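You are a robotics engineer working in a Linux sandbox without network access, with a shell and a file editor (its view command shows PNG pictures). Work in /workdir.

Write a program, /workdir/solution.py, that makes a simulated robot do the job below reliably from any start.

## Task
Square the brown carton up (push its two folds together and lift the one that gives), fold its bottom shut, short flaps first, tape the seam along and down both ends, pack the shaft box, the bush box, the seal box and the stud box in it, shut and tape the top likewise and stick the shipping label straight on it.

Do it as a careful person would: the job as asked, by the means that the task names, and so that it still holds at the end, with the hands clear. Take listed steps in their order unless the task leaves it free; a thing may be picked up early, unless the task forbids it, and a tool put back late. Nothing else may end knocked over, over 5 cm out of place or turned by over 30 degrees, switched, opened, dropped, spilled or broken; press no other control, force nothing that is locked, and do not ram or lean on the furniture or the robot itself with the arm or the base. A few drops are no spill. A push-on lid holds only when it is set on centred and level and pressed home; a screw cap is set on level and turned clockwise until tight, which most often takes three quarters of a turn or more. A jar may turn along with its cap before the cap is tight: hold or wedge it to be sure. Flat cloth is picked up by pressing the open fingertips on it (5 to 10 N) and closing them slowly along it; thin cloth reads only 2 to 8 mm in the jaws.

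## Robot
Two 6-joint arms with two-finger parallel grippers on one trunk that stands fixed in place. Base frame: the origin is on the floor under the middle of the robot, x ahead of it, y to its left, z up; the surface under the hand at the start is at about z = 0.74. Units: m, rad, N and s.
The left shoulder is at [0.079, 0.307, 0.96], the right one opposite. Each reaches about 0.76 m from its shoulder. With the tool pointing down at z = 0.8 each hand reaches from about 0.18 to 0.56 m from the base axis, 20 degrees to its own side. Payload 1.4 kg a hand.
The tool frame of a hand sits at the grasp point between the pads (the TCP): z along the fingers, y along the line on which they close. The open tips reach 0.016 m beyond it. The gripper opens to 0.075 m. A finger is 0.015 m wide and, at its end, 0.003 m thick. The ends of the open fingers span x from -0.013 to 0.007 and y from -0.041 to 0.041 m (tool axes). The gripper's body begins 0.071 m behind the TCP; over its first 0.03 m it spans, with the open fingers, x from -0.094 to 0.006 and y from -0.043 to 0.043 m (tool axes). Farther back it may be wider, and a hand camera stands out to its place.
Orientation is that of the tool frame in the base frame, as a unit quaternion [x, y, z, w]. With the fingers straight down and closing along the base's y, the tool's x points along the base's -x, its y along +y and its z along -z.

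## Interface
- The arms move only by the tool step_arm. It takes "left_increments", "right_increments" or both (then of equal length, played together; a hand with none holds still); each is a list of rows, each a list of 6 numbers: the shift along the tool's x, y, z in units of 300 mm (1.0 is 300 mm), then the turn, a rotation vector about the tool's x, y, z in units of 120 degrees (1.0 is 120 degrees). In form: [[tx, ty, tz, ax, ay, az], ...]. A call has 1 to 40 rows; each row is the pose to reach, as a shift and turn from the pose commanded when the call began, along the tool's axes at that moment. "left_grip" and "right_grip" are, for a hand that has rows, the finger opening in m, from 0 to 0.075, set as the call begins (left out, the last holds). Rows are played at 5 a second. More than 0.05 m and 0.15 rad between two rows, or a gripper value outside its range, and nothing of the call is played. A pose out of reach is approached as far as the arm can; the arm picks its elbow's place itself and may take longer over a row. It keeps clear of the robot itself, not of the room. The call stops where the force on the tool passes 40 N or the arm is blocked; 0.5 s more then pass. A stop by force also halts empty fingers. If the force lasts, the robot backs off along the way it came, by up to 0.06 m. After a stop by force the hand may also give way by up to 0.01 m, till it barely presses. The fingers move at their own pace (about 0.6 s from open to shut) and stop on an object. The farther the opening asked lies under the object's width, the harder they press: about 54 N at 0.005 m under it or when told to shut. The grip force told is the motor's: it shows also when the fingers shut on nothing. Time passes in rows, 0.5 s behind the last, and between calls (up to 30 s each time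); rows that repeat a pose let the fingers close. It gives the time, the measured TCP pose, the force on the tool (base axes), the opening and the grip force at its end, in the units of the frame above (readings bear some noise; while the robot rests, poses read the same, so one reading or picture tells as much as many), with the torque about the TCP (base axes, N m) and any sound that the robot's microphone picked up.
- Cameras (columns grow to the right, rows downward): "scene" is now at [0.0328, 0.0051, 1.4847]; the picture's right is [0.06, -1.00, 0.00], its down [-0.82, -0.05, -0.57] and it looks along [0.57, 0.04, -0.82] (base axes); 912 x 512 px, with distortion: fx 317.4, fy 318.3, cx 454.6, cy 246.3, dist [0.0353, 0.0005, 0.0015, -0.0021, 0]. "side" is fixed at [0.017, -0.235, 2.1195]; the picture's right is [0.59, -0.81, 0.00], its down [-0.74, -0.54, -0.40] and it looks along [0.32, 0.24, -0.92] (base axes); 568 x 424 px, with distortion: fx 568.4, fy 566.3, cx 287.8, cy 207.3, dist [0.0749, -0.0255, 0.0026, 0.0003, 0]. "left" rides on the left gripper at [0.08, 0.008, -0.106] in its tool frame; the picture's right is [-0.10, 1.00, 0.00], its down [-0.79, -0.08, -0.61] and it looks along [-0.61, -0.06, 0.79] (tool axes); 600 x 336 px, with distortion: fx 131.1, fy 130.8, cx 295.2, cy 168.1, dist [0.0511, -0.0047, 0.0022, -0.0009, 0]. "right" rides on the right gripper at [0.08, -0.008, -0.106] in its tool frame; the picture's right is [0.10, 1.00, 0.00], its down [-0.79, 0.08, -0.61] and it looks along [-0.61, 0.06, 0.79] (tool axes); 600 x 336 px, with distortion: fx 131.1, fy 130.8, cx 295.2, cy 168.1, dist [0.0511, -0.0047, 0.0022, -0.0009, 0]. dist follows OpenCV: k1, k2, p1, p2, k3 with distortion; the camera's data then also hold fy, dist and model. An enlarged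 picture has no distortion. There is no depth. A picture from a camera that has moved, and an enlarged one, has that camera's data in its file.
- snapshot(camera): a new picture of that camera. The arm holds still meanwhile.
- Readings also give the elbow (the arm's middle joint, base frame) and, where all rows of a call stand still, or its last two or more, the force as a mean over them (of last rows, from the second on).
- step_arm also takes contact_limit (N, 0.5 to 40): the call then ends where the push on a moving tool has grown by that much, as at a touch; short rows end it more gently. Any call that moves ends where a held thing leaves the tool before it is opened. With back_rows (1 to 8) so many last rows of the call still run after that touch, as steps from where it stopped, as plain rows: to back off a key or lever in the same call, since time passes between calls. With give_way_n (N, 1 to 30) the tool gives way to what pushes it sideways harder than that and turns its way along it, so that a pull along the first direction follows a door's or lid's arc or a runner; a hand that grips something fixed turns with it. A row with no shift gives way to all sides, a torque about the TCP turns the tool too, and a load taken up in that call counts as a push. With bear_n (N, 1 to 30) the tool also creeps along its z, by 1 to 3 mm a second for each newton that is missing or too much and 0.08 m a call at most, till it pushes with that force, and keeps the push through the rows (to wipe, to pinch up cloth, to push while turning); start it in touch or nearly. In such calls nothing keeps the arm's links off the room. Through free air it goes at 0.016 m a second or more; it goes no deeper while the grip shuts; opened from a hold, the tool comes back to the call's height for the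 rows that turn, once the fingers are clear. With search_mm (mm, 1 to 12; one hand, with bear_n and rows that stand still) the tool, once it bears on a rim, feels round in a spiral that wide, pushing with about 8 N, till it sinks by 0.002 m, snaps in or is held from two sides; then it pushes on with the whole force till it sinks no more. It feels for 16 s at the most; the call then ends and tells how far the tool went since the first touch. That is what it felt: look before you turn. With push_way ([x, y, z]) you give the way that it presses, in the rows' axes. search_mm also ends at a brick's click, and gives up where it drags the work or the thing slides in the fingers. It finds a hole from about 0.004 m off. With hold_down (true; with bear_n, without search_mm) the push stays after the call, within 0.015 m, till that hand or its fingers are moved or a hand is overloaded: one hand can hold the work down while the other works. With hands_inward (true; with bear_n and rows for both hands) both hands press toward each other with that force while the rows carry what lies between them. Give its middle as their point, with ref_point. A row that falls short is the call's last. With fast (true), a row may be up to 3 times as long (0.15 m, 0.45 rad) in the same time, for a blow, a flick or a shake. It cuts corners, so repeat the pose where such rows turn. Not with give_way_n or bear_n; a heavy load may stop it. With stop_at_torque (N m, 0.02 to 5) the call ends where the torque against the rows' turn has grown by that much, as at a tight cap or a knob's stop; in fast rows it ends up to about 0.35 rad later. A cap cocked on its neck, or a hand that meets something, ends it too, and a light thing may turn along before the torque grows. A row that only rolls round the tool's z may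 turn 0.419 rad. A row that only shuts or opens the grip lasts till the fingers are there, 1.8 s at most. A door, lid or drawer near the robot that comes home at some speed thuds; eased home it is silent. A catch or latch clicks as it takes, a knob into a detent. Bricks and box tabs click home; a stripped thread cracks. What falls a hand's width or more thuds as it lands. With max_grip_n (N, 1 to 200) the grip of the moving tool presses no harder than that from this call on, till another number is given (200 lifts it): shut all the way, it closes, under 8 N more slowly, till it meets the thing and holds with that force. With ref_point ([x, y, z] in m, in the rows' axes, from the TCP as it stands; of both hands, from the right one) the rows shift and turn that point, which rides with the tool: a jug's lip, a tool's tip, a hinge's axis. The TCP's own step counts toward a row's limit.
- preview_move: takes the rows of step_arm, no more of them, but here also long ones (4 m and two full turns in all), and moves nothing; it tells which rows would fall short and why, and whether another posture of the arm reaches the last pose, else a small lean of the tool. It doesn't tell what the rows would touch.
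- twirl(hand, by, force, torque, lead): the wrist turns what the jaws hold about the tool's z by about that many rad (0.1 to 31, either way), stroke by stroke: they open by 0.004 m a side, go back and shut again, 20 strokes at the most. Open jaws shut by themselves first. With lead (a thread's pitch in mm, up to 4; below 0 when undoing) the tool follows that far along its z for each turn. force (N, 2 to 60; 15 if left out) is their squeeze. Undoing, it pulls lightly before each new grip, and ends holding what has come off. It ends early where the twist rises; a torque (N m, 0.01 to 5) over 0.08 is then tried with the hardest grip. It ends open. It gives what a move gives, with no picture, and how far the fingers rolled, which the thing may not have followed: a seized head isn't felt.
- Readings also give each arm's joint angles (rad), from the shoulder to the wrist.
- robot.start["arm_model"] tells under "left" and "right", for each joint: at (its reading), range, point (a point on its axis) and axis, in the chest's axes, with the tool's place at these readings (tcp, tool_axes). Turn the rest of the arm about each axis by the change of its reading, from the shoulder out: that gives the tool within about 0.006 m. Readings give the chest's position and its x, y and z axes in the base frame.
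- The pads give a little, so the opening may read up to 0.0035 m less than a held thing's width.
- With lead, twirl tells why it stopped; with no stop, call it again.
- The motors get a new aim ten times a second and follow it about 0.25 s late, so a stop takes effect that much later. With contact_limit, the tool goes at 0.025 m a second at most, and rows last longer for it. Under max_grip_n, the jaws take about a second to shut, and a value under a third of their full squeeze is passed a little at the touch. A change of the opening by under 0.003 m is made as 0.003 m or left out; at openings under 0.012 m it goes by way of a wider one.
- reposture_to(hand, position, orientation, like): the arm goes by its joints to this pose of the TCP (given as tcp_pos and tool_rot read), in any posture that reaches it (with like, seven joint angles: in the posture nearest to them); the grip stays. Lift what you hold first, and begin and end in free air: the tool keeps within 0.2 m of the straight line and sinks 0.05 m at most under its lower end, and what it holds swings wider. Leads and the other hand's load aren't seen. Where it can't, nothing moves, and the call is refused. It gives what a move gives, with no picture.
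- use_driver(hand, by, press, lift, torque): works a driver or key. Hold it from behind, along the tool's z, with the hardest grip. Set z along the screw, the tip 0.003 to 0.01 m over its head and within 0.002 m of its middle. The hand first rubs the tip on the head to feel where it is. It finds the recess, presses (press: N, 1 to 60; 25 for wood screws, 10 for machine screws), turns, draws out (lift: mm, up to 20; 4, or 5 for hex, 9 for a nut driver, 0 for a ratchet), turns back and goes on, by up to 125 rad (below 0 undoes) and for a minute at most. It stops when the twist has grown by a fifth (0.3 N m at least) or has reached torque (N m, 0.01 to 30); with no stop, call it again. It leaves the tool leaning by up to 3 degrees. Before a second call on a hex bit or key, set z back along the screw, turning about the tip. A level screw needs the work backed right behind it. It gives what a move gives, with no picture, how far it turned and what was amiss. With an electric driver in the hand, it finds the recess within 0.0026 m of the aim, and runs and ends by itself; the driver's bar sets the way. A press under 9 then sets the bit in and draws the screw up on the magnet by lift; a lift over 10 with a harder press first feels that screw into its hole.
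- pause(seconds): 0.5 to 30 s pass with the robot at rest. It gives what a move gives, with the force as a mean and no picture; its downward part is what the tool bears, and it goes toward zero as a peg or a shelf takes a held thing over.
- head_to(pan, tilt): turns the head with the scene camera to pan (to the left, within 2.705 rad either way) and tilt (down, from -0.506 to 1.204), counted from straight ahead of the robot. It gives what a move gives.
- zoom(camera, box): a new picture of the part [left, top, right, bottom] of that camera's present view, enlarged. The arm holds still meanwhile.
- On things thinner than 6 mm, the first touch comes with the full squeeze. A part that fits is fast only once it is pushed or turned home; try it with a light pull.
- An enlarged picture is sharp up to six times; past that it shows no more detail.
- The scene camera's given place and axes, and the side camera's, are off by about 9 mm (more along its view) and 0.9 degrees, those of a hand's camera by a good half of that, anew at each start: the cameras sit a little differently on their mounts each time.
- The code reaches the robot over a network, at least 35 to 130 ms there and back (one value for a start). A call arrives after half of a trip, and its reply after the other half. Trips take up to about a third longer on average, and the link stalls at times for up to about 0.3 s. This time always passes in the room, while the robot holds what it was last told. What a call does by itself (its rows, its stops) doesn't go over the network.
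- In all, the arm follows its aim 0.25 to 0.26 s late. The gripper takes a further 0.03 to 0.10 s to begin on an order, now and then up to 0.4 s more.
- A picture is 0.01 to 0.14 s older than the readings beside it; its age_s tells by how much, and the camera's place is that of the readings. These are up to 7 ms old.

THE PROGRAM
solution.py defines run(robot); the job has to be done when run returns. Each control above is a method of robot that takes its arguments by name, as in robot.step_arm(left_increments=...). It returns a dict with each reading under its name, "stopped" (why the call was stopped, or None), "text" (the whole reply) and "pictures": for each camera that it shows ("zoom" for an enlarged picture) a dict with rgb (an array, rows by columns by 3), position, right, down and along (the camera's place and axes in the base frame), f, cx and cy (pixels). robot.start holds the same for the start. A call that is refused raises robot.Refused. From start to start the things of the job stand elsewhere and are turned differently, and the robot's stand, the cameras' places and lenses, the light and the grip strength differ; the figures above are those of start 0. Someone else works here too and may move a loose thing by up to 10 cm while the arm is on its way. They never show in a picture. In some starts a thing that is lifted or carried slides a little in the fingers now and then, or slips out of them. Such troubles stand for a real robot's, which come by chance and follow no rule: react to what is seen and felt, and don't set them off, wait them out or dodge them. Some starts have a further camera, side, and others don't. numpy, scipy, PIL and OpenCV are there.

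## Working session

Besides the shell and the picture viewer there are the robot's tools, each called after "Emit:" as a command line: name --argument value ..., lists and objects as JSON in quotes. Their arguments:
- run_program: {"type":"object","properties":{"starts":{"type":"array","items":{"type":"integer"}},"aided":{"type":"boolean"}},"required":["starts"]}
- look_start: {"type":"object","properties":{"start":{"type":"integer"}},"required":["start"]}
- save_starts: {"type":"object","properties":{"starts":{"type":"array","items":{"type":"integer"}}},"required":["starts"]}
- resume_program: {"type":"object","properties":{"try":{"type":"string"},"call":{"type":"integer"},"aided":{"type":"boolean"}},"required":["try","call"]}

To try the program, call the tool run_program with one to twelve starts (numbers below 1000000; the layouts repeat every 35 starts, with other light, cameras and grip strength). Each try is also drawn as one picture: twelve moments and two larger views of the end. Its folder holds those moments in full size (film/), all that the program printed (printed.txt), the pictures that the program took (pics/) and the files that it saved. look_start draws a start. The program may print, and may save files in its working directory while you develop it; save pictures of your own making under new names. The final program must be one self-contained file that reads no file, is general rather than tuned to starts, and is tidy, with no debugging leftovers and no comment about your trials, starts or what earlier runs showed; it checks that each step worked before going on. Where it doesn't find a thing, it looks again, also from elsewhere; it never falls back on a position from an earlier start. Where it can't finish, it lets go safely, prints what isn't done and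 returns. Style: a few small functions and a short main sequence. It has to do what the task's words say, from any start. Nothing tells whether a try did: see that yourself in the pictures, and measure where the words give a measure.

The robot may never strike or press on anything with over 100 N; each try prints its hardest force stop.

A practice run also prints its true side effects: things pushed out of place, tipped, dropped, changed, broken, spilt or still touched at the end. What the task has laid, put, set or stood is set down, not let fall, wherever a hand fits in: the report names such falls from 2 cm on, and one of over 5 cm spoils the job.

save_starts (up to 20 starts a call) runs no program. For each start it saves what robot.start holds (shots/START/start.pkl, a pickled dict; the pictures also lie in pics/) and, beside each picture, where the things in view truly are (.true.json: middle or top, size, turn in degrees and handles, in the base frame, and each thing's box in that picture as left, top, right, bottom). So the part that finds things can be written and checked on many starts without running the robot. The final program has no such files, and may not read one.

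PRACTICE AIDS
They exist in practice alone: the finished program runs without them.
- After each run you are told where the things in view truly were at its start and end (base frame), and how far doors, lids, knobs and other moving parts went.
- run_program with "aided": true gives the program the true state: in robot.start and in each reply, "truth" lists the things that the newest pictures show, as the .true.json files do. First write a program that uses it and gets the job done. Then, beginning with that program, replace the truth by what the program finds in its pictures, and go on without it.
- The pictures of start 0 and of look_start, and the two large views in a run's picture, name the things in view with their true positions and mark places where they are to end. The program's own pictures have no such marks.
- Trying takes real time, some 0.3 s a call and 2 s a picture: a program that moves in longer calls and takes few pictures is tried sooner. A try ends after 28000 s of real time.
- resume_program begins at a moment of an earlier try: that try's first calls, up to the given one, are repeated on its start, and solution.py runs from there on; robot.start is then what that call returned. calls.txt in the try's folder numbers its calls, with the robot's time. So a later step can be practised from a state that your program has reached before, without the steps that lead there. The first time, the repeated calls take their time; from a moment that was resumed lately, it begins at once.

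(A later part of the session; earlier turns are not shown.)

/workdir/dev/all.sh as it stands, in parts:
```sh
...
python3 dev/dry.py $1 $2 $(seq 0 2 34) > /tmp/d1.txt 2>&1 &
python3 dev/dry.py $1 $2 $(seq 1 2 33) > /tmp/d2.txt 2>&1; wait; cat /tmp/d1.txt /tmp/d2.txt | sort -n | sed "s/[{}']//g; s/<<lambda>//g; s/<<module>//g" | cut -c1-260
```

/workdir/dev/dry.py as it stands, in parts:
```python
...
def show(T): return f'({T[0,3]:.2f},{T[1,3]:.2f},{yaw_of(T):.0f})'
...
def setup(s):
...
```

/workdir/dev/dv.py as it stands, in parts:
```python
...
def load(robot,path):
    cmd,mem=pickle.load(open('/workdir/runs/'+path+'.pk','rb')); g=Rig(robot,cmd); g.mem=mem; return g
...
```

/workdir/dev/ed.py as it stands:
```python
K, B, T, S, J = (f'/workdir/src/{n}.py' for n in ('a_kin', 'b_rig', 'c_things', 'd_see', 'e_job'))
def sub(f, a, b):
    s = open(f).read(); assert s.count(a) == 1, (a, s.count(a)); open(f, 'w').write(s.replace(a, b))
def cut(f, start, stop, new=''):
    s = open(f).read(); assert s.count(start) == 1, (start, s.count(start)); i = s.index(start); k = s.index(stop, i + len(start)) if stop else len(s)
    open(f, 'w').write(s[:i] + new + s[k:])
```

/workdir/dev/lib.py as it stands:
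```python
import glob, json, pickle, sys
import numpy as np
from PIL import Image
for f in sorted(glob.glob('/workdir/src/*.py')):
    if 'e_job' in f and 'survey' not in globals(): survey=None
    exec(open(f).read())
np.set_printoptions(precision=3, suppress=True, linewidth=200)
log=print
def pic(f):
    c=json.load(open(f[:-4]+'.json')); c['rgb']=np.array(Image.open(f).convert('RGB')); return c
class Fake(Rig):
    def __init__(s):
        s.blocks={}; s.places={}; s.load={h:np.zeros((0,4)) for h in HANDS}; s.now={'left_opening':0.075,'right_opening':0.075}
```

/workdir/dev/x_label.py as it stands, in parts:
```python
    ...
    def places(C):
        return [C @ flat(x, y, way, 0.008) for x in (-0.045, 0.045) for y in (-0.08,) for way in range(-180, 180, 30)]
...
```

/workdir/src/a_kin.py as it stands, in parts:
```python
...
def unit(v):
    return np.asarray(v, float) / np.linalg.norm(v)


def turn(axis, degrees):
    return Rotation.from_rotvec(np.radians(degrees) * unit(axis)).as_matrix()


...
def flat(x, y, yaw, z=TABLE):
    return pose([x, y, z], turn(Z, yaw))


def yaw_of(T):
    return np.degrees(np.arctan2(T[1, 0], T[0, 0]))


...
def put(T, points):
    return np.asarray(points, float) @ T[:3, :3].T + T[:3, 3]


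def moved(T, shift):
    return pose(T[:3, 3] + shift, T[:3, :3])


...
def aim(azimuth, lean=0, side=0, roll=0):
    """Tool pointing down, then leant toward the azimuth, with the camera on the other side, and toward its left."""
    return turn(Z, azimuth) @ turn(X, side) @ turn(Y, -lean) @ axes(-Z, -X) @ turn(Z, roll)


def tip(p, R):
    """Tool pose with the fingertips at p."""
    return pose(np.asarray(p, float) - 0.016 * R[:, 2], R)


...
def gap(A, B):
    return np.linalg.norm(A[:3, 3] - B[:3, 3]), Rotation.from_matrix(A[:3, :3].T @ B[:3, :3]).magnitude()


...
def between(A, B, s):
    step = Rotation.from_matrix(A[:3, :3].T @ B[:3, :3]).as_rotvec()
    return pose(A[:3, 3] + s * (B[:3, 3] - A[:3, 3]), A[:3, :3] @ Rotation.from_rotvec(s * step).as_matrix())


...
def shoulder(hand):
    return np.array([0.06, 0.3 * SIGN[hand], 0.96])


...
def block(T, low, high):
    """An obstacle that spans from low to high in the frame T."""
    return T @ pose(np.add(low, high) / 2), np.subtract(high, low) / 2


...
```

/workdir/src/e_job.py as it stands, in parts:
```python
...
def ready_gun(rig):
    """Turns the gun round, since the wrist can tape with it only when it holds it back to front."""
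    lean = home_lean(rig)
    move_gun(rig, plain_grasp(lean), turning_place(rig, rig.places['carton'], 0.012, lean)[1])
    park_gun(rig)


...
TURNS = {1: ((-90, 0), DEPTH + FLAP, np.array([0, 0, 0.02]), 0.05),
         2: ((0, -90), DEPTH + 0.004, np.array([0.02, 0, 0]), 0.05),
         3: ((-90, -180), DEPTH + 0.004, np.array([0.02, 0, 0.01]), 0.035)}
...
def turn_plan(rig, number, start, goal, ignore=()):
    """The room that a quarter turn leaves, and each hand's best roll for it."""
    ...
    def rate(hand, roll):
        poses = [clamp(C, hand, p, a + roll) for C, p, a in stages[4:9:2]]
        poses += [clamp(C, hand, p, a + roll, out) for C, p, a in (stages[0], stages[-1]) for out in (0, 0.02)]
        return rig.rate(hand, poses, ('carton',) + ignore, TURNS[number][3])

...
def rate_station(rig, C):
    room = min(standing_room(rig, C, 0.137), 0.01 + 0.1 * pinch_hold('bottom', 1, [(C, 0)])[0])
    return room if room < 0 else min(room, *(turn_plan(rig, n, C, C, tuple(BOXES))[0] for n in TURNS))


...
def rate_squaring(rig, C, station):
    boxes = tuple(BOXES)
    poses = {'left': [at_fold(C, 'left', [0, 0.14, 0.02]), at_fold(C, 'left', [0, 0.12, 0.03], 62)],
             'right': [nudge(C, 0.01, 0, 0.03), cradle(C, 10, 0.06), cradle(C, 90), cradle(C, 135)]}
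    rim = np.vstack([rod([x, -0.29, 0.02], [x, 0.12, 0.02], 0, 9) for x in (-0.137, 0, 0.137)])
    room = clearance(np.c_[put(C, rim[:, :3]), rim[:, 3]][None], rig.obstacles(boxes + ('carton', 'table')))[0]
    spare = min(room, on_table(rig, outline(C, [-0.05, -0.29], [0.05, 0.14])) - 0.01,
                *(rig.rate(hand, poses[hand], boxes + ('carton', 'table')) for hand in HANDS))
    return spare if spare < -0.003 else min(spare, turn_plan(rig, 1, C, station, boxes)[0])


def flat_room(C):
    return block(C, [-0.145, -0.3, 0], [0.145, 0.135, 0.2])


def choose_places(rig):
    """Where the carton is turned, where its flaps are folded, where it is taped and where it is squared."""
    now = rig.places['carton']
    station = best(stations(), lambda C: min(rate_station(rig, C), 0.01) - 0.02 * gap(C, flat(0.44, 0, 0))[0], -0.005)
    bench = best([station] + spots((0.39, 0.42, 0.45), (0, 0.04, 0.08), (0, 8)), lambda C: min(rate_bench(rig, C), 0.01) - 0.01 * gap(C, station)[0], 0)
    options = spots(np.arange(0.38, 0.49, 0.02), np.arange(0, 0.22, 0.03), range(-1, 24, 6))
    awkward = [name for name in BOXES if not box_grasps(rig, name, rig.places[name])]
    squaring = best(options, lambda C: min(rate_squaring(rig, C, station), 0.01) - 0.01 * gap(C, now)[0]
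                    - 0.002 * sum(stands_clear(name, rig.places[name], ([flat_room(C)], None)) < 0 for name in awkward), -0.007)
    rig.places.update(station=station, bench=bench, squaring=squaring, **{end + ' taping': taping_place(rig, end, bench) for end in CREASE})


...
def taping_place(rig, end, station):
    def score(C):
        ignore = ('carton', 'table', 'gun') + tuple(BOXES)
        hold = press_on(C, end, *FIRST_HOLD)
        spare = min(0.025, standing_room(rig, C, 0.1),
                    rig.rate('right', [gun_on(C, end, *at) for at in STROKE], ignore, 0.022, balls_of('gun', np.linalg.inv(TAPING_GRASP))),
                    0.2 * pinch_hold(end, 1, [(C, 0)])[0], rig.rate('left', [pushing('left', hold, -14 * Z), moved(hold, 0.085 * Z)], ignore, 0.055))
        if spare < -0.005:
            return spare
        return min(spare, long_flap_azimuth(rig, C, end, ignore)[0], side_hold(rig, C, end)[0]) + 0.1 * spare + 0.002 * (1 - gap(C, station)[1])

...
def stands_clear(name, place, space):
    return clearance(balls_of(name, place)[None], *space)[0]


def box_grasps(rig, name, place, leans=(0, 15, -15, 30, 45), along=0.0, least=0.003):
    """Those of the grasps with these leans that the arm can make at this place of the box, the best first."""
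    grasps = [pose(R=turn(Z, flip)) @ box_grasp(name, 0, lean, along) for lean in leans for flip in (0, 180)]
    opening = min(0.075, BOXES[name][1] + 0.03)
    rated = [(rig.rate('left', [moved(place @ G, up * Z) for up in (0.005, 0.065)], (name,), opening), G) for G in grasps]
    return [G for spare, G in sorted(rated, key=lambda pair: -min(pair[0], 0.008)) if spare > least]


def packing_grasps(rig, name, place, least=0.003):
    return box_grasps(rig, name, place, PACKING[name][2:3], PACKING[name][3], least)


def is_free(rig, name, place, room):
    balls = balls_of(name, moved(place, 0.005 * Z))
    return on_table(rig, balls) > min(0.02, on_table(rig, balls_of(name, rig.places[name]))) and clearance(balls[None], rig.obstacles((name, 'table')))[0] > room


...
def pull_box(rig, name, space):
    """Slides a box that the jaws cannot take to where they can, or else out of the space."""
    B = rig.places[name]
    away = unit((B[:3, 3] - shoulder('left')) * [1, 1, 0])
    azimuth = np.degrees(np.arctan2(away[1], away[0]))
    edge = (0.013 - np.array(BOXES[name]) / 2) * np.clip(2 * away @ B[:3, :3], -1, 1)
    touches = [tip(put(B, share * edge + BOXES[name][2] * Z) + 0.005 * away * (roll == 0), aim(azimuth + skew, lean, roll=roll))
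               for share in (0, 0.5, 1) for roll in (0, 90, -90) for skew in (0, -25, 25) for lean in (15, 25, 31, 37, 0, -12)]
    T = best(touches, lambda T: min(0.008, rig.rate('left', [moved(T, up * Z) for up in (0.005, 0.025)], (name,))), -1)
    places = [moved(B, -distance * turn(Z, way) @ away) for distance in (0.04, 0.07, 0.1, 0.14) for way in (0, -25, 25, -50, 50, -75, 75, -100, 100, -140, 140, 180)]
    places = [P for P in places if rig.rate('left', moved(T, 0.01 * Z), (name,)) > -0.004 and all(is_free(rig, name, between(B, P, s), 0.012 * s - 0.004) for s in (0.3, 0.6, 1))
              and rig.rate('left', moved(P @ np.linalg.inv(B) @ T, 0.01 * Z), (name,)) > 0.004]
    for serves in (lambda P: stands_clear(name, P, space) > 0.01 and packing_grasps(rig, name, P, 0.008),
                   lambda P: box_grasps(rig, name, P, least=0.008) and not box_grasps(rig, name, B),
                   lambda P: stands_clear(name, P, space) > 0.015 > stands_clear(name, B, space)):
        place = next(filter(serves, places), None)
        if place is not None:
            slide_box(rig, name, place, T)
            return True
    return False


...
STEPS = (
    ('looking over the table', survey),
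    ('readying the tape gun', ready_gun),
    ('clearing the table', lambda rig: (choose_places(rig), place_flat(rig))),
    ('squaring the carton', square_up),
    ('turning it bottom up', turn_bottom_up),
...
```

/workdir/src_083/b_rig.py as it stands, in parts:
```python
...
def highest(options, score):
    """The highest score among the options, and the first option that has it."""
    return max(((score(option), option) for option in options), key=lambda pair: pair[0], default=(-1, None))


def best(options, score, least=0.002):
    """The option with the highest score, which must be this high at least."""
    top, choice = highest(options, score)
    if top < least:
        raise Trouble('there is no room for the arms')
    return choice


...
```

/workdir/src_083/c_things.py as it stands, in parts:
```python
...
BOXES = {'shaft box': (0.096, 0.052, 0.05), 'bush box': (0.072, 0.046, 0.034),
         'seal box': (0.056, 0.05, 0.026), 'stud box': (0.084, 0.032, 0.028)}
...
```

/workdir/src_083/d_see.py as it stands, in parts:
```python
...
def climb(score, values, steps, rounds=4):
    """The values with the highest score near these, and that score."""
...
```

```bash
cd /workdir; pgrep -fa dry.py; export OMP_NUM_THREADS=1 OPENBLAS_NUM_THREADS=1; (python3 dev/dry.py 1 20 $(seq 24 34) > /tmp/d3.txt 2>&1 &) ; cat > /tmp/t6.py <<'E'
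import sys
exec(open('/workdir/dev/dry.py').read().split("if __name__")[0])
NOISE=1; s=23
RNG=np.random.default_rng(s); rig=setup(s); ready_gun(rig); choose_places(rig)
print({k:show(v) for k,v in rig.places.items()}, rig.table[0][:3,3], rig.blocks['leaflet'][0][0][:3,3])
A=rig.places['station']; print('station', rate_station(rig,A), [turn_plan(rig,n,A,A,tuple(BOXES)) for n in TURNS])
for y in (0.09,0.12,0.15,0.18,0.21,0.24):
    print(y,[[round(1000*rate_squaring(rig,flat(x,y,yaw),A)) for yaw in (-7,-1,5,11,17)] for x in (0.40,0.42,0.44,0.46)])
S=rig.places['squaring']
print(turn_plan(rig,1,S,A,tuple(BOXES)))
for d in ([0.01,0,0],[-0.01,0,0],[0,0.01,0],[0,-0.01,0]): print(d, rate_squaring(rig,moved(S,np.array(d)),A), turn_plan(rig,1,moved(S,np.array(d)),A,tuple(BOXES)))
E
python3 /tmp/t6.py
```

```text
{'label': '(0.50,-0.32,-12)', 'feeder': '(0.52,-0.32,-12)', 'carton': '(0.54,0.22,2)', 'gun': '(0.40,-0.51,135)', 'gun home': '(0.58,-0.15,-3)', 'shaft box': '(0.74,0.36,59)', 'bush box': '(0.53,0.43,54)', 'seal box': '(0.38,0.57,-56)', 'stud box': '(0.50,0.54,106)', 'station': '(0.45,0.15,15)', 'bench': '(0.45,0.08,8)', 'squaring': '(0.42,0.21,-1)', 'bottom taping': '(0.48,-0.03,67)', 'top taping': '(0.51,0.06,67)'} [ 0.67   0.108 -1.   ] [0.9   0.174 0.869]
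station 0.002235319115064094 [(np.float64(0.00242853863071697), {'right': -90, 'left': -75}), (np.float64(0.00242853863071697), {'right': -90, 'left': -75}), (np.float64(0.002235319115064094), {'right': -90, 'left': -75})]
0.09 [[-37, -134, -134, -134, -27], [-95, -134, -134, -134, -27], [-134, -134, -134, -134, -27], [-134, -134, -134, -27, -27]]
0.12 [[-18, -134, -134, -134, -27], [-77, -134, -134, -134, -27], [-134, -134, -134, -134, -27], [-134, -134, -134, -27, -27]]
0.15 [[-15, -124, -99, -81, -21], [-58, -112, -109, -68, -27], [-117, -119, -103, -56, -27], [-129, -106, -91, -27, -27]]
0.18 [[-15, -36, -41, -6, -19], [-39, -46, -35, -8, -27], [-53, -45, -27, -27, -27], [-50, -44, -27, -27, -27]]
0.21 [[-15, -49, -30, -6, -27], [-26, -4, -36, -27, -27], [-44, -9, -27, -27, -27], [-43, -27, -27, -27, -27]]
0.24 [[-29, -7, -3, -27, -27], [-49, -16, -27, -27, -27], [-48, -32, -27, -27, -27], [-47, -41, -27, -27, -27]]
(np.float64(-0.0591589939532637), {'right': -90, 'left': -45})
[0.01, 0, 0] -0.00423730188985254 (np.float64(-0.06657957561272712), {'right': -90, 'left': -45})
[-0.01, 0, 0] -0.0036068275365766234 (np.float64(-0.053660151637942424), {'right': -90, 'left': -45})
[0, 0.01, 0] -0.004998131047479726 (np.float64(-0.06578988584936099), {'right': -90, 'left': -45})
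[0, -0.01, 0] -0.02636251320900336 (np.float64(-0.05343595572058746), {'right': -90, 'left': -45})
```

```bash
cd /workdir; cat > /tmp/e.py <<'E'
exec(open('/workdir/dev/ed.py').read())
sub(J, "return spare if spare < -0.003 else min(spare, turn_plan(rig, 1, C, station, boxes)[0])", "return spare - 0.02 if spare < -0.02 else min(spare, turn_plan(rig, 1, C, station, boxes)[0])")
cut(J, "    squaring = best(options, lambda C: min(rate_squaring", "    rig.places.update(station", '''
    def score(C):
        return (min(rate_squaring(rig, C, station), 0.012) - 0.01 * gap(C, now)[0]
                - 0.002 * sum(stands_clear(name, rig.places[name], ([flat_room(C)], None)) < 0 for name in awkward))

    rough = best(options, score, -0.02)
    squaring = flat(*climb(lambda values: score(flat(*values)), np.r_[rough[:2, 3], yaw_of(rough)], (0.01, 0.015, 3), 2)[1])
''')
E
python3 /tmp/e.py; python3 /tmp/t6.py; cat > /tmp/t7.py <<'E'
import sys
exec(open('/workdir/dev/dry.py').read().split("if __name__")[0])
NOISE=1; s=10
RNG=np.random.default_rng(s); rig=setup(s)
print({k:show(v) for k,v in rig.places.items()}, rig.table[0][:3,3], rig.table[1])
for i,(n,st) in list(enumerate(STEPS))[1:11]: st(rig)
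print({k:show(v) for k,v in rig.places.items()}, list(rig.blocks))
pickle.dump((rig.places,rig.blocks,rig.table),open('/tmp/p10.pk','wb'))
E
V=1 python3 /tmp/t7.py
```

```text
{'label': '(0.50,-0.32,-12)', 'feeder': '(0.52,-0.32,-12)', 'carton': '(0.54,0.22,2)', 'gun': '(0.40,-0.51,135)', 'gun home': '(0.58,-0.15,-3)', 'shaft box': '(0.74,0.36,59)', 'bush box': '(0.53,0.43,54)', 'seal box': '(0.38,0.57,-56)', 'stud box': '(0.50,0.54,106)', 'station': '(0.45,0.15,15)', 'bench': '(0.45,0.08,8)', 'squaring': '(0.40,0.18,11)', 'bottom taping': '(0.48,-0.03,67)', 'top taping': '(0.51,0.06,67)'} [ 0.67   0.108 -1.   ] [0.9   0.174 0.869]
station 0.002235319115064094 [(np.float64(0.00242853863071697), {'right': -90, 'left': -75}), (np.float64(0.00242853863071697), {'right': -90, 'left': -75}), (np.float64(0.002235319115064094), {'right': -90, 'left': -75})]
0.09 [[-57, -154, -154, -154, -47], [-115, -154, -154, -154, -47], [-154, -154, -154, -154, -47], [-154, -154, -154, -47, -47]]
0.12 [[-18, -154, -154, -154, -47], [-97, -154, -154, -154, -47], [-154, -154, -154, -154, -47], [-154, -154, -154, -47, -47]]
0.15 [[-15, -144, -119, -101, -41], [-78, -132, -129, -88, -47], [-137, -139, -123, -76, -47], [-149, -126, -111, -47, -47]]
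0.18 [[-17, -56, -61, -7, -19], [-59, -66, -55, -8, -47], [-73, -65, -47, -47, -47], [-70, -64, -47, -47, -47]]
0.21 [[-15, -49, -30, -17, -47], [-46, -59, -36, -47, -47], [-64, -83, -47, -47, -47], [-63, -47, -47, -47, -47]]
0.24 [[-49, -65, -44, -47, -47], [-69, -87, -47, -47, -47], [-68, -52, -47, -47, -47], [-67, -61, -47, -47, -47]]
(np.float64(-0.007070047618580211), {'right': -90, 'left': -60})
[0.01, 0, 0] -0.007686559227747459 (np.float64(-0.007686559227747459), {'right': -90, 'left': -60})
[-0.01, 0, 0] -0.01579461852509955 (np.float64(-0.0063525365978189365), {'right': -90, 'left': -60})
[0, 0.01, 0] -0.012314022813954285 (np.float64(-0.012314022813954285), {'right': -90, 'left': -60})
[0, -0.01, 0] -0.04409874773989342 (np.float64(-0.005260089290417925), {'right': -90, 'left': -60})
{'label': '(0.47,-0.41,0)', 'feeder': '(0.49,-0.41,0)', 'carton': '(0.51,0.15,0)', 'gun': '(0.53,-0.25,2)', 'gun home': '(0.53,-0.25,2)', 'shaft box': '(0.73,0.40,176)', 'bush box': '(0.74,0.31,103)', 'seal box': '(0.56,0.39,114)', 'stud box': '(0.44,0.45,9)'} [ 0.674  0.01  -1.   ] [0.35  0.644 1.   ]
 slide shaft box (0.73,0.40,176) (0.66,0.39,176)
{'label': '(0.47,-0.41,0)', 'feeder': '(0.49,-0.41,0)', 'carton': '(0.48,0.06,7)', 'gun': '(0.37,-0.63,75)', 'gun home': '(0.53,-0.25,2)', 'shaft box': '(0.52,-0.00,-83)', 'bush box': '(0.74,0.31,103)', 'seal box': '(0.56,0.39,114)', 'stud box': '(0.50,0.53,-60)', 'station': '(0.48,0.06,8)', 'bench': '(0.45,0.04,0)', 'squaring': '(0.42,0.15,11)', 'bottom taping': '(0.48,-0.03,67)', 'top taping': '(0.51,0.06,67)'} ['table', 'leaflet', 'feeder', 'carton', 'bush box', 'seal box', 'stud box', 'gun']
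```

```bash
cd /workdir; cat /tmp/d3.txt | sed "s/[{}']//g; s/<<lambda>//g; s/<<module>//g" | cut -c1-300; cat > /tmp/t8.py <<'E'
import sys
exec(open('/workdir/dev/dry.py').read().split("if __name__")[0])
NOISE=1; s=10
RNG=np.random.default_rng(s); rig=setup(s)
rig.places,rig.blocks,rig.table=pickle.load(open('/tmp/p10.pk','rb'))
name='bush box'; B=rig.places[name]; space=([block(rig.places['carton'], [-0.11, -0.3, 0], [0.11, 0.16, 0.2])], None)
print(len(box_grasps(rig,name,B)), len(packing_grasps(rig,name,B)), rig.blocks['leaflet'])
away = unit((B[:3, 3] - shoulder('left')) * [1, 1, 0])
azimuth = np.degrees(np.arctan2(away[1], away[0]))
edge = (0.013 - np.array(BOXES[name]) / 2) * np.clip(2 * away @ B[:3, :3], -1, 1)
touches = [tip(put(B, share * edge + BOXES[name][2] * Z) + 0.005 * away * (roll == 0), aim(azimuth + skew, lean, roll=roll))
               for share in (0, 0.5, 1) for roll in (0, 90, -90) for skew in (0, -25, 25) for lean in (15, 25, 31, 37, 0, -12)]
r,T = highest(touches, lambda T: min(0.008, rig.rate('left', [moved(T, up * Z) for up in (0.005, 0.025)], (name,))))
print(r,T)
for distance in (0.04, 0.07, 0.1, 0.14,0.18):
  for way in (0, -25, 25, -50, 50, -75, 75):
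    P=moved(B, -distance * turn(Z, way) @ away)
    print(distance,way,show(P),[is_free(rig, name, between(B, P, s), 0.012 * s - 0.004) for s in (0.3, 0.6, 1)], round(rig.rate('left', moved(P @ np.linalg.inv(B) @ T, 0.01 * Z), (name,)),3), len(packing_grasps(rig,name,P,0.008)), len(box_grasps(rig,name,P,least=0.008)))
E
V=1 python3 /tmp/t8.py
```

```text
label plan 20 45 90 30 | 24 t 1050 cpu 38 gun: 6, drag: 3, shaf: 2, bush: 2, seal: 2, swin: 2, slid: 1, stud: 1 (0.38,0.12,5) (0.48,0.03,4) (0.48,0.03,4) (0.42,-0.09,53)  l body -0.014 slide<slide_box
label plan 15 45 90 30 | 25 t 1085 cpu 41 gun: 6, drag: 4, shaf: 2, bush: 2, stud: 2, swin: 2, slid: 1, seal: 1 (0.40,0.15,11) (0.45,0.00,0) (0.45,0.00,0) (0.42,-0.09,53)  arms -0.005 insist<roll
0 0 [(array([[ 0.978,  0.   ,  0.208,  0.892],
       [ 0.   ,  1.   ,  0.   ,  0.062],
       [-0.208,  0.   ,  0.978,  0.869],
       [ 0.   ,  0.   ,  0.   ,  1.   ]]), array([0.06 , 0.222, 0.145]))]
0.008 [[-0.018  0.799  0.602  0.727]
 [ 1.     0.014  0.011  0.312]
 [-0.     0.602 -0.799  0.787]
 [ 0.     0.     0.     1.   ]]
0.04 0 (0.70,0.31,103) [np.True_, np.True_, np.True_] 0.042 0 0
0.04 -25 (0.70,0.33,103) [np.True_, np.True_, np.True_] 0.042 0 0
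0.04 25 (0.70,0.29,103) [np.True_, np.True_, np.True_] 0.03 0 0
0.04 -50 (0.71,0.34,103) [np.True_, np.True_, np.True_] 0.042 0 0
0.04 50 (0.71,0.28,103) [np.True_, np.True_, np.True_] 0.023 0 0
0.04 -75 (0.73,0.35,103) [np.True_, np.True_, np.True_] 0.033 0 0
0.04 75 (0.73,0.27,103) [np.True_, np.True_, np.True_] 0.024 0 0
0.07 0 (0.67,0.31,103) [np.True_, np.True_, np.True_] 0.034 0 0
0.07 -25 (0.67,0.34,103) [np.True_, np.True_, np.True_] 0.042 0 0
0.07 25 (0.67,0.28,103) [np.True_, np.True_, np.True_] 0.007 0 0
0.07 -50 (0.69,0.36,103) [np.True_, np.True_, np.True_] 0.042 0 0
0.07 50 (0.69,0.26,103) [np.True_, np.True_, np.True_] -0.008 0 0
0.07 -75 (0.72,0.38,103) [np.True_, np.True_, np.True_] 0.042 0 0
0.07 75 (0.72,0.24,103) [np.True_, np.True_, np.True_] 0.009 0 0
0.1 0 (0.64,0.31,103) [np.True_, np.True_, np.True_] 0.022 0 0
0.1 -25 (0.65,0.35,103) [np.True_, np.True_, np.True_] 0.042 0 0
0.1 25 (0.65,0.27,103) [np.True_, np.True_, np.True_] -0.018 0 0
0.1 -50 (0.67,0.39,103) [np.True_, np.True_, np.True_] 0.042 0 0
0.1 50 (0.67,0.23,103) [np.True_, np.True_, np.True_] -0.084 0 0
0.1 -75 (0.71,0.41,103) [np.True_, np.True_, np.True_] 0.041 0 0
0.1 75 (0.71,0.21,103) [np.True_, np.True_, np.True_] 0.002 0 0
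0.14 0 (0.60,0.31,103) [np.True_, np.True_, np.True_] 0.022 0 0
0.14 -25 (0.61,0.37,103) [np.True_, np.True_, np.False_] 0.018 0 0
0.14 25 (0.61,0.25,103) [np.True_, np.True_, np.True_] -0.104 0 0
0.14 -50 (0.65,0.42,103) [np.True_, np.True_, np.True_] 0.038 0 0
0.14 50 (0.65,0.20,103) [np.True_, np.True_, np.True_] -0.123 0 0
0.14 -75 (0.70,0.45,103) [np.True_, np.True_, np.True_] 0.035 0 0
0.14 75 (0.70,0.18,103) [np.True_, np.True_, np.True_] -0.019 0 0
0.18 0 (0.56,0.31,103) [np.True_, np.True_, np.True_] 0.025 1 6
0.18 -25 (0.57,0.39,103) [np.True_, np.True_, np.False_] 0.016 0 0
0.18 25 (0.58,0.23,103) [np.True_, np.True_, np.True_] -0.15 0 1
0.18 -50 (0.62,0.45,103) [np.True_, np.True_, np.True_] 0.032 0 0
0.18 50 (0.62,0.17,103) [np.True_, np.True_, np.True_] -0.155 0 0
0.18 -75 (0.69,0.49,103) [np.True_, np.True_, np.True_] 0.029 0 0
0.18 75 (0.69,0.14,103) [np.True_, np.True_, np.True_] -0.061 0 0
```

```bash
cd /workdir; cat > /tmp/e.py <<'E'
exec(open('/workdir/dev/ed.py').read())
sub(J, "for distance in (0.04, 0.07, 0.1, 0.14) for way", "for distance in (0.04, 0.07, 0.1, 0.14, 0.18) for way")
E
python3 /tmp/e.py; export OMP_NUM_THREADS=1 OPENBLAS_NUM_THREADS=1; python3 dev/dry.py 1 20 10 23 | cut -c1-300;  cat /tmp/d3.txt | sed "s/[{}']//g; s/<<lambda>>//g; s/<<module>>//g" | cut -c1-300; cat dev/aid.py; cat build.py
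```

```text
label plan 15 15 90 30 | 10 t 1148 cpu 39 {'gun': 6, 'drag': 6, 'stud': 2, 'swin': 3, 'slid': 2, 'shaf': 1, 'bush': 1, 'seal': 1} (0.42,0.15,11) (0.48,0.06,8) (0.45,0.04,0) (0.48,-0.03,67)  l seal box -0.007 slide<slide_box
label plan 20 -30 90 30 | 23 t 1219 cpu 40 {'gun': 6, 'drag': 9, 'seal': 2, 'swin': 4, 'slid': 1, 'shaf': 2, 'bush': 1, 'stud': 1} (0.40,0.18,11) (0.45,0.15,15) (0.45,0.08,8) (0.48,-0.03,67)  r feeder -0.003 meet_folds<crack_open
label plan 20 45 90 30 | 24 t 1050 cpu 38 gun: 6, drag: 3, shaf: 2, bush: 2, seal: 2, swin: 2, slid: 1, stud: 1 (0.38,0.12,5) (0.48,0.03,4) (0.48,0.03,4) (0.42,-0.09,53)  l body -0.014 slide<slide_box
label plan 15 45 90 30 | 25 t 1085 cpu 41 gun: 6, drag: 4, shaf: 2, bush: 2, stud: 2, swin: 2, slid: 1, seal: 1 (0.40,0.15,11) (0.45,0.00,0) (0.45,0.00,0) (0.42,-0.09,53)  arms -0.005 insist<roll
label plan 20 0 90 30 | 26 t 1106 cpu 37 gun: 6, drag: 3, bush: 2, stud: 2, swin: 3, slid: 2, shaf: 1, seal: 1 (0.42,0.15,11) (0.48,0.06,8) (0.45,0.04,0) (0.48,-0.03,67)  l bush box -0.012 slide<slide_box
label plan 15 -15 -90 30 | 27 t 1107 cpu 48 gun: 6, drag: 4, shaf: 2, stud: 2, swin: 3, bush: 1, slid: 1, seal: 1 (0.40,0.15,11) (0.45,0.09,13) (0.45,0.08,8) (0.42,-0.09,53)  


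# ---- aided perception
def truth(rig, snap=True, at=None, radius=0.2):
    seen = rig.__dict__.setdefault('seen', {})
    t = {x['name'].replace('brown carton ', ''): x for x in rig.now.get('truth', [])}
    if any('wall' in k for k in t):
        for k in [k for k in seen if 'wall' in k]: del seen[k]
    seen.update(t)
    return seen
_plain = Rig.call
def _keeping(self, name, **k):
    truth(self); r = _plain(self, name, **k); truth(self); return r
Rig.call = _keeping
def true_tube(t):
    est = []
    for k in ('left wall', 'right wall', 'back wall'):
        if k not in t: continue
        x = t[k]; c = np.array(x['centre']); a = unit(x['axis']); d = c - x['pivot']; d = unit(d - (d @ a) * a)
        if k == 'back wall': s = 180 - x['now']; l = d; w = turn(a, s - 180) @ l; c = c - 0.087 * w
        else: s = x['now']; w = d if k == 'right wall' else -d; l = turn(a, 180 - s) @ w; c = c + 0.122 * l * (1 if k == 'right wall' else -1)
        est.append(np.r_[c, a, l, w, s])
    if not est: return None
    e = np.mean(est, 0); return dict(c=e[:3], a=unit(e[3:6]), l=unit(e[6:9]), w=unit(e[9:12]), s=e[12])
def true_pose(x): return flat(*x['centre'][:2], x['yaw'], x['foot_top_z'][0])
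def flaps(t): return ' '.join(f"{''.join(w[0] for w in k.split())}={x['now']:.0f}" for k, x in sorted(t.items()) if 'now' in x and abs(x['now']) > 2)
def true_flaps(rig, C, end):
    out = {}
    for k, x in rig.seen.items():
        if k.endswith(end + ' flap'):
            p = put(np.linalg.inv(C), x['pivot'])
            if p[2] > 0.05 and np.linalg.norm(p[:2]) < 0.14: out[('left' if p[1] > 0 else 'right') if k[0] in 'lr' else ('far' if p[0] > 0 else 'near')] = x['now']
    return out
def true_carton(rig, lying=False):
    f = true_tube(rig.seen); C = flat(*f['c'][:2], np.degrees(np.arctan2(-f['l'][0], f['l'][1])))
    return (C @ pose([0, 0.087 * np.cos(np.radians(f['s'])), 0]) if lying else C), f
def true_shear(rig):
    f = true_tube(truth(rig)); return round(f['s'], 1) if f else -1
def off(A, B, period=180): return np.round(np.r_[1000 * (A - B)[:3, 3], wrap(yaw_of(A) - yaw_of(B), period)], 1)
def bad(e, mm, deg): return np.linalg.norm(e[:3]) > mm or abs(e[3]) > deg
def show(T): return f'({T[0, 3]:.3f} {T[1, 3]:.3f} {yaw_of(T):.0f})'
_find, _tube, _carton, _held, _label, _laid, _moved, _packed, _taped, _roller, _turned = find, find_tube, find_carton, find_held_carton, find_label, find_laid_label, has_moved, is_packed, is_taped, find_roller, has_turned
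def guarded(f):
    def g(*a):
        try: f(*a)
        except Exception as e: log('  aid error', repr(e))
    return g
def watch(real, report):
    def f(rig, *a):
        r = real(rig, *a); guarded(report)(rig, r, *a); return r
    return f
def r_find(rig, T, name):
    x = rig.seen.get('red tape gun' if name == 'gun' else name); e = off(T, true_pose(x), 360 if name == 'gun' else 180); log(name, show(true_pose(x)), x['tilt'], 'off', e)
    if bad(e, 18, 12): log('  VISION BAD', name, rig.n)
def r_tube(rig, r):
    C, f = true_carton(rig, True); e = off(r[0], C); log('tube', show(C), round(f['s'], 1), 'off', e, round(r[1] - f['s'], 1))
    if bad(e, 18, 6) or abs(r[1] - f['s']) > 10 or abs(f['a'][2]) > 0.3: log('  VISION BAD tube', rig.n)
def r_carton(rig, T, shape=None):
    shape = rig.shape; C, f = true_carton(rig); e = off(T, C); end = shape.split()[0]; a = true_flaps(rig, C, end)
    log('carton', shape, show(C), round(f['c'][2], 3), round(f['s']), 'off', e, {k: round(v) for k, v in a.items()}, [round(v) for v in rig.flaps.values()])
    if abs(f['s'] - 90) > 16 or (abs(f['a'][2]) > 0.95) != (shape != 'tipped'): log('  WRONG STATE', rig.n)
    if bad(e, 16, 6): log('  VISION BAD', shape, rig.n)
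    elif end in CREASE and 'shut' not in shape:
        for k, v in a.items():
            if abs(v - rig.flaps[k]) > 16 and not (k in HANDS and max(a.get('far', 0), a.get('near', 0)) > 30 and min(v, rig.flaps[k]) > 76): log('  VISION BAD flap', k, rig.n)
def r_held(rig, T, shape):
    C = true_carton(rig)[0]; e = off(T, C); log('held', show(C), 'off', e)
    if bad(e, 16, 6): log('  VISION BAD held', rig.n)
def true_label(rig, z): x = rig.seen['shipping label']; return flat(*x['centre'][:2], x['yaw'] + 90, z), x
def r_label(rig, T):
    F = true_label(rig, 0.815)[0]; e = off(T, F, 360); log('label', show(F), 'off', e)
    if bad(e, 15, 10): log('  VISION BAD label', rig.n)
def r_laid(rig, T, P):
    F, x = true_label(rig, P[2, 3]); e = None if T is None else off(T, F); log('laid', show(F), x['tilt'], x['foot_top_z'], 'off', e, 'true from aim', off(F, P))
    if T is None or bad(e, 15, 8): log('  VISION BAD laid', rig.n)
def r_moved(rig, r, hand, name):
    x = rig.seen.get('red tape gun' if name == 'gun' else name); d = x and round(1000 * gap(true_pose(x), rig.places[name])[0]); log('has_moved', name, r, d)
    if x and not r and d > 22: log('  VISION BAD moved', rig.n)
def r_packed(rig, r, C, name):
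    keep_case(rig, 'packed ' + name, rig.left_picture, C); case(rig, 'packed', put(C, 0.05 * Z), 0.2); K = true_carton(rig)[0]
    log('  in', *(f"{n[:4]} {np.round(1000 * put(np.linalg.inv(K), rig.seen[n]['centre']))} {round(wrap(rig.seen[n]['yaw'] - yaw_of(K), 180))} {rig.seen[n]['tilt']}" for n in list(BOXES)[:list(BOXES).index(name) + 1]))
    p = put(np.linalg.inv(K), rig.seen[name]['centre']); true = abs(p[0]) < WIDTH and abs(p[1]) < LENGTH; log('is_packed', name, r, true, 'carton moved', off(K, C))
    if r != true: log('  VISION BAD packed', rig.n)
def r_taped(rig, r, end): keep_case(rig, 'taped', rig.picture, rig.places['carton']); log('is_taped', r, true_flaps(rig, rig.places['carton'], end))
def r_turned(rig, r, before, after): f = true_carton(rig)[1]; log('has_turned', r, f['a'], round(f['s']))
find, find_tube, find_carton, find_held_carton, find_label, find_laid_label, has_moved, is_packed, is_taped, has_turned = (watch(*p) for p in (
    (_find, r_find), (_tube, r_tube), (_carton, r_carton), (_held, r_held), (_label, r_label), (_laid, r_laid), (_moved, r_moved), (_packed, r_packed), (_taped, r_taped), (_turned, r_turned)))
def true_gun(rig):
    G = rig.at('right') @ np.linalg.inv(TAPING_GRASP)
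    x = truth(rig).get('red tape gun')
    if not x: return None
    c = put(G, [0, 0, 0.029]); h = put(G, [-0.0935, -0.0168, 0.029])
    R = Rotation.align_vectors([np.subtract(x['handles'][0], x['centre']), G[:3, 2]], [h - c, G[:3, 2]], weights=[100, 0.001])[0].as_matrix()
    return np.array(x['centre']) + R @ (put(G, ROLLER) - c), put(G, ROLLER)
def find_roller(rig, guess, least):
    r = _roller(rig, guess, least); keep_case(rig, 'roller', rig.picture, guess); g = true_gun(rig)
    if g and r: log('   roller off', np.round(1000 * r[0] @ (r[1] - g[0])))
    return r
def turn_report(rig, stage):
    f = true_tube(truth(rig)); C, p, a = stage
    return f and (put(np.linalg.inv(C), f['c']), round(f['s']), 'axis', C[:3, :3].T @ f['a'], [put(np.linalg.inv(C), tip_of(rig.at(h))) - p for h in HANDS])
def roller_report(rig, C, end):
    g = true_gun(rig); t = truth(rig, False); f = true_tube(t)
    if g is None: return ''
    mm = lambda p: ((put(np.linalg.inv(C), p) - (CREASE[end] + 0.0035) * Z) * 1000).round().astype(int).tolist()
    return f"true {mm(g[0])} read {mm(g[1])} box {mm(f['c'])[:2] if f else ''}"
def case(rig, name, point, radius):
    look(rig, np.asarray(point, float), radius)
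    keep_case(rig, name, rig.picture)

import inspect
SNAP = {'bend', 'bend_short_flaps', 'hold_label', 'roll', 'hold_down', 'lower_box', 'take_label', 'press_label', 'turn_over', 'leave'}
_traced = Rig.call
def _trace(self, name, **k):
    r = _traced(self, name, **k)
    if name not in ('step_arm', 'pause'): return r
    who = [f.function for f in inspect.stack(0)[1:12] if f.function not in ('call', 'play', 'move', '<lambda>', '<genexpr>', 'run', '<module>')]
    t = {x['name'].replace('brown carton ', ''): x for x in r.get('truth', [])}; f = true_tube(t) or true_tube(self.seen)
    C = flat(*f['c'][:2], np.degrees(np.arctan2(-f['l'][0], f['l'][1]))) if f else pose()
    mm = lambda p: np.round(np.asarray(p) * 1000).astype(int).tolist()
    hands = ' '.join(f"{h[0].upper()}{mm(put(np.linalg.inv(C), tip_of(self.at(h))))}F{np.round(C[:3, :3].T @ self.force(h)).astype(int).tolist()}o{1000 * self.opening(h):.0f}" for h in HANDS if h + '_increments' in k or name == 'pause')
    things = ' '.join(f"{n[:4]}{mm(t[n]['centre'])}/{t[n]['yaw']:.0f}/{t[n]['tilt']}" for n in (*BOXES, 'shipping label', 'red tape gun') if n in t and np.linalg.norm(np.subtract(t[n]['centre'], self.__dict__.setdefault('was', {}).get(n, 0))) > 0.0015 and not self.was.update({n: t[n]['centre']}))
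    print(self.n, f"{r['time']:.0f}", '<'.join(who[:3]), f"C{mm(f['c']) if f else ''}/{yaw_of(C):.0f}/{np.degrees(np.arccos(min(1, abs(f['a'][2])))) if f else 0:.0f}", flaps({a: b for a, b in t.items() if a[:2] != 'le' or 'flap' in a if a[:7] != 'right w'}), hands, things, r.get('heard') or '', (r['stopped'] or '')[:70], file=open('t.txt', 'a'))
    if SNAP & set(who[:3]) and 'travel' not in who and self.n - getattr(self, 'snapped', 0) > 2:
        hand = 'right' if 'roll' in who or {'take_label', 'hold_label'} & set(who) else 'left'
        point = tip_of(self.at(hand)) if {'slide_box', 'take_label', 'hold_label', 'press_label'} & set(who) else put(C, [0, 0, f['c'][2] - TABLE + 0.05])
        keep = self.now.get('truth'); case(self, 'snap', point, 0.2); self.snapped = self.n
    return r
Rig.call = _trace
"""build.py final | [aid] [RUN FIRST] [to LAST] [+file]"""
import sys, glob, pickle, re
a = sys.argv[1:]
parts = sorted(glob.glob('/workdir/src/*.py'))
text = lambda fs: ''.join(open(f).read() for f in fs)
if a == ['final']:
    s = re.sub(r'^ *log\(.*\n', '', text(parts), flags=re.M)
else:
    extra = [x[1:] for x in a if x[0] == '+']; a = [x for x in a if x[0] != '+']
    aid = 'aid' in a; a = [x for x in a if x != 'aid']; last = 99
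    if 'to' in a: last = int(a[a.index('to') + 1]); a = a[:a.index('to')]
    run = (a[0] if '_' in a[0] else glob.glob(f'/workdir/runs/{int(a[0]):03d}_*')[0].split('/')[-1]) if a else None; first = int(a[1]) if a else 0
    k = next(i for i, f in enumerate(parts) if 'e_job' in f)
    s = text(parts[:k] + ['/workdir/dev/aid.py'] * aid + parts[k:] + ['/workdir/dev/debug.py'] + extra) + f'FROM, FIRST, LAST = {run!r}, {first}, min({last}, len(STEPS) - 1)\n'
    if run: print(run, 'call', pickle.loads(pickle.load(open(f'/workdir/runs/{run}/steps.pk', 'rb'))[first])['n'])
open('/workdir/solution.py', 'w').write(s); compile(s, 'solution.py', 'exec')
```

```bash
cd /workdir; pkill -f dry.py; python3 build.py aid; wc -l solution.py; df -h /workdir | tail -1
```

```text
2579 solution.py
/dev/vda        252G  3.8G   78G   5% /
```

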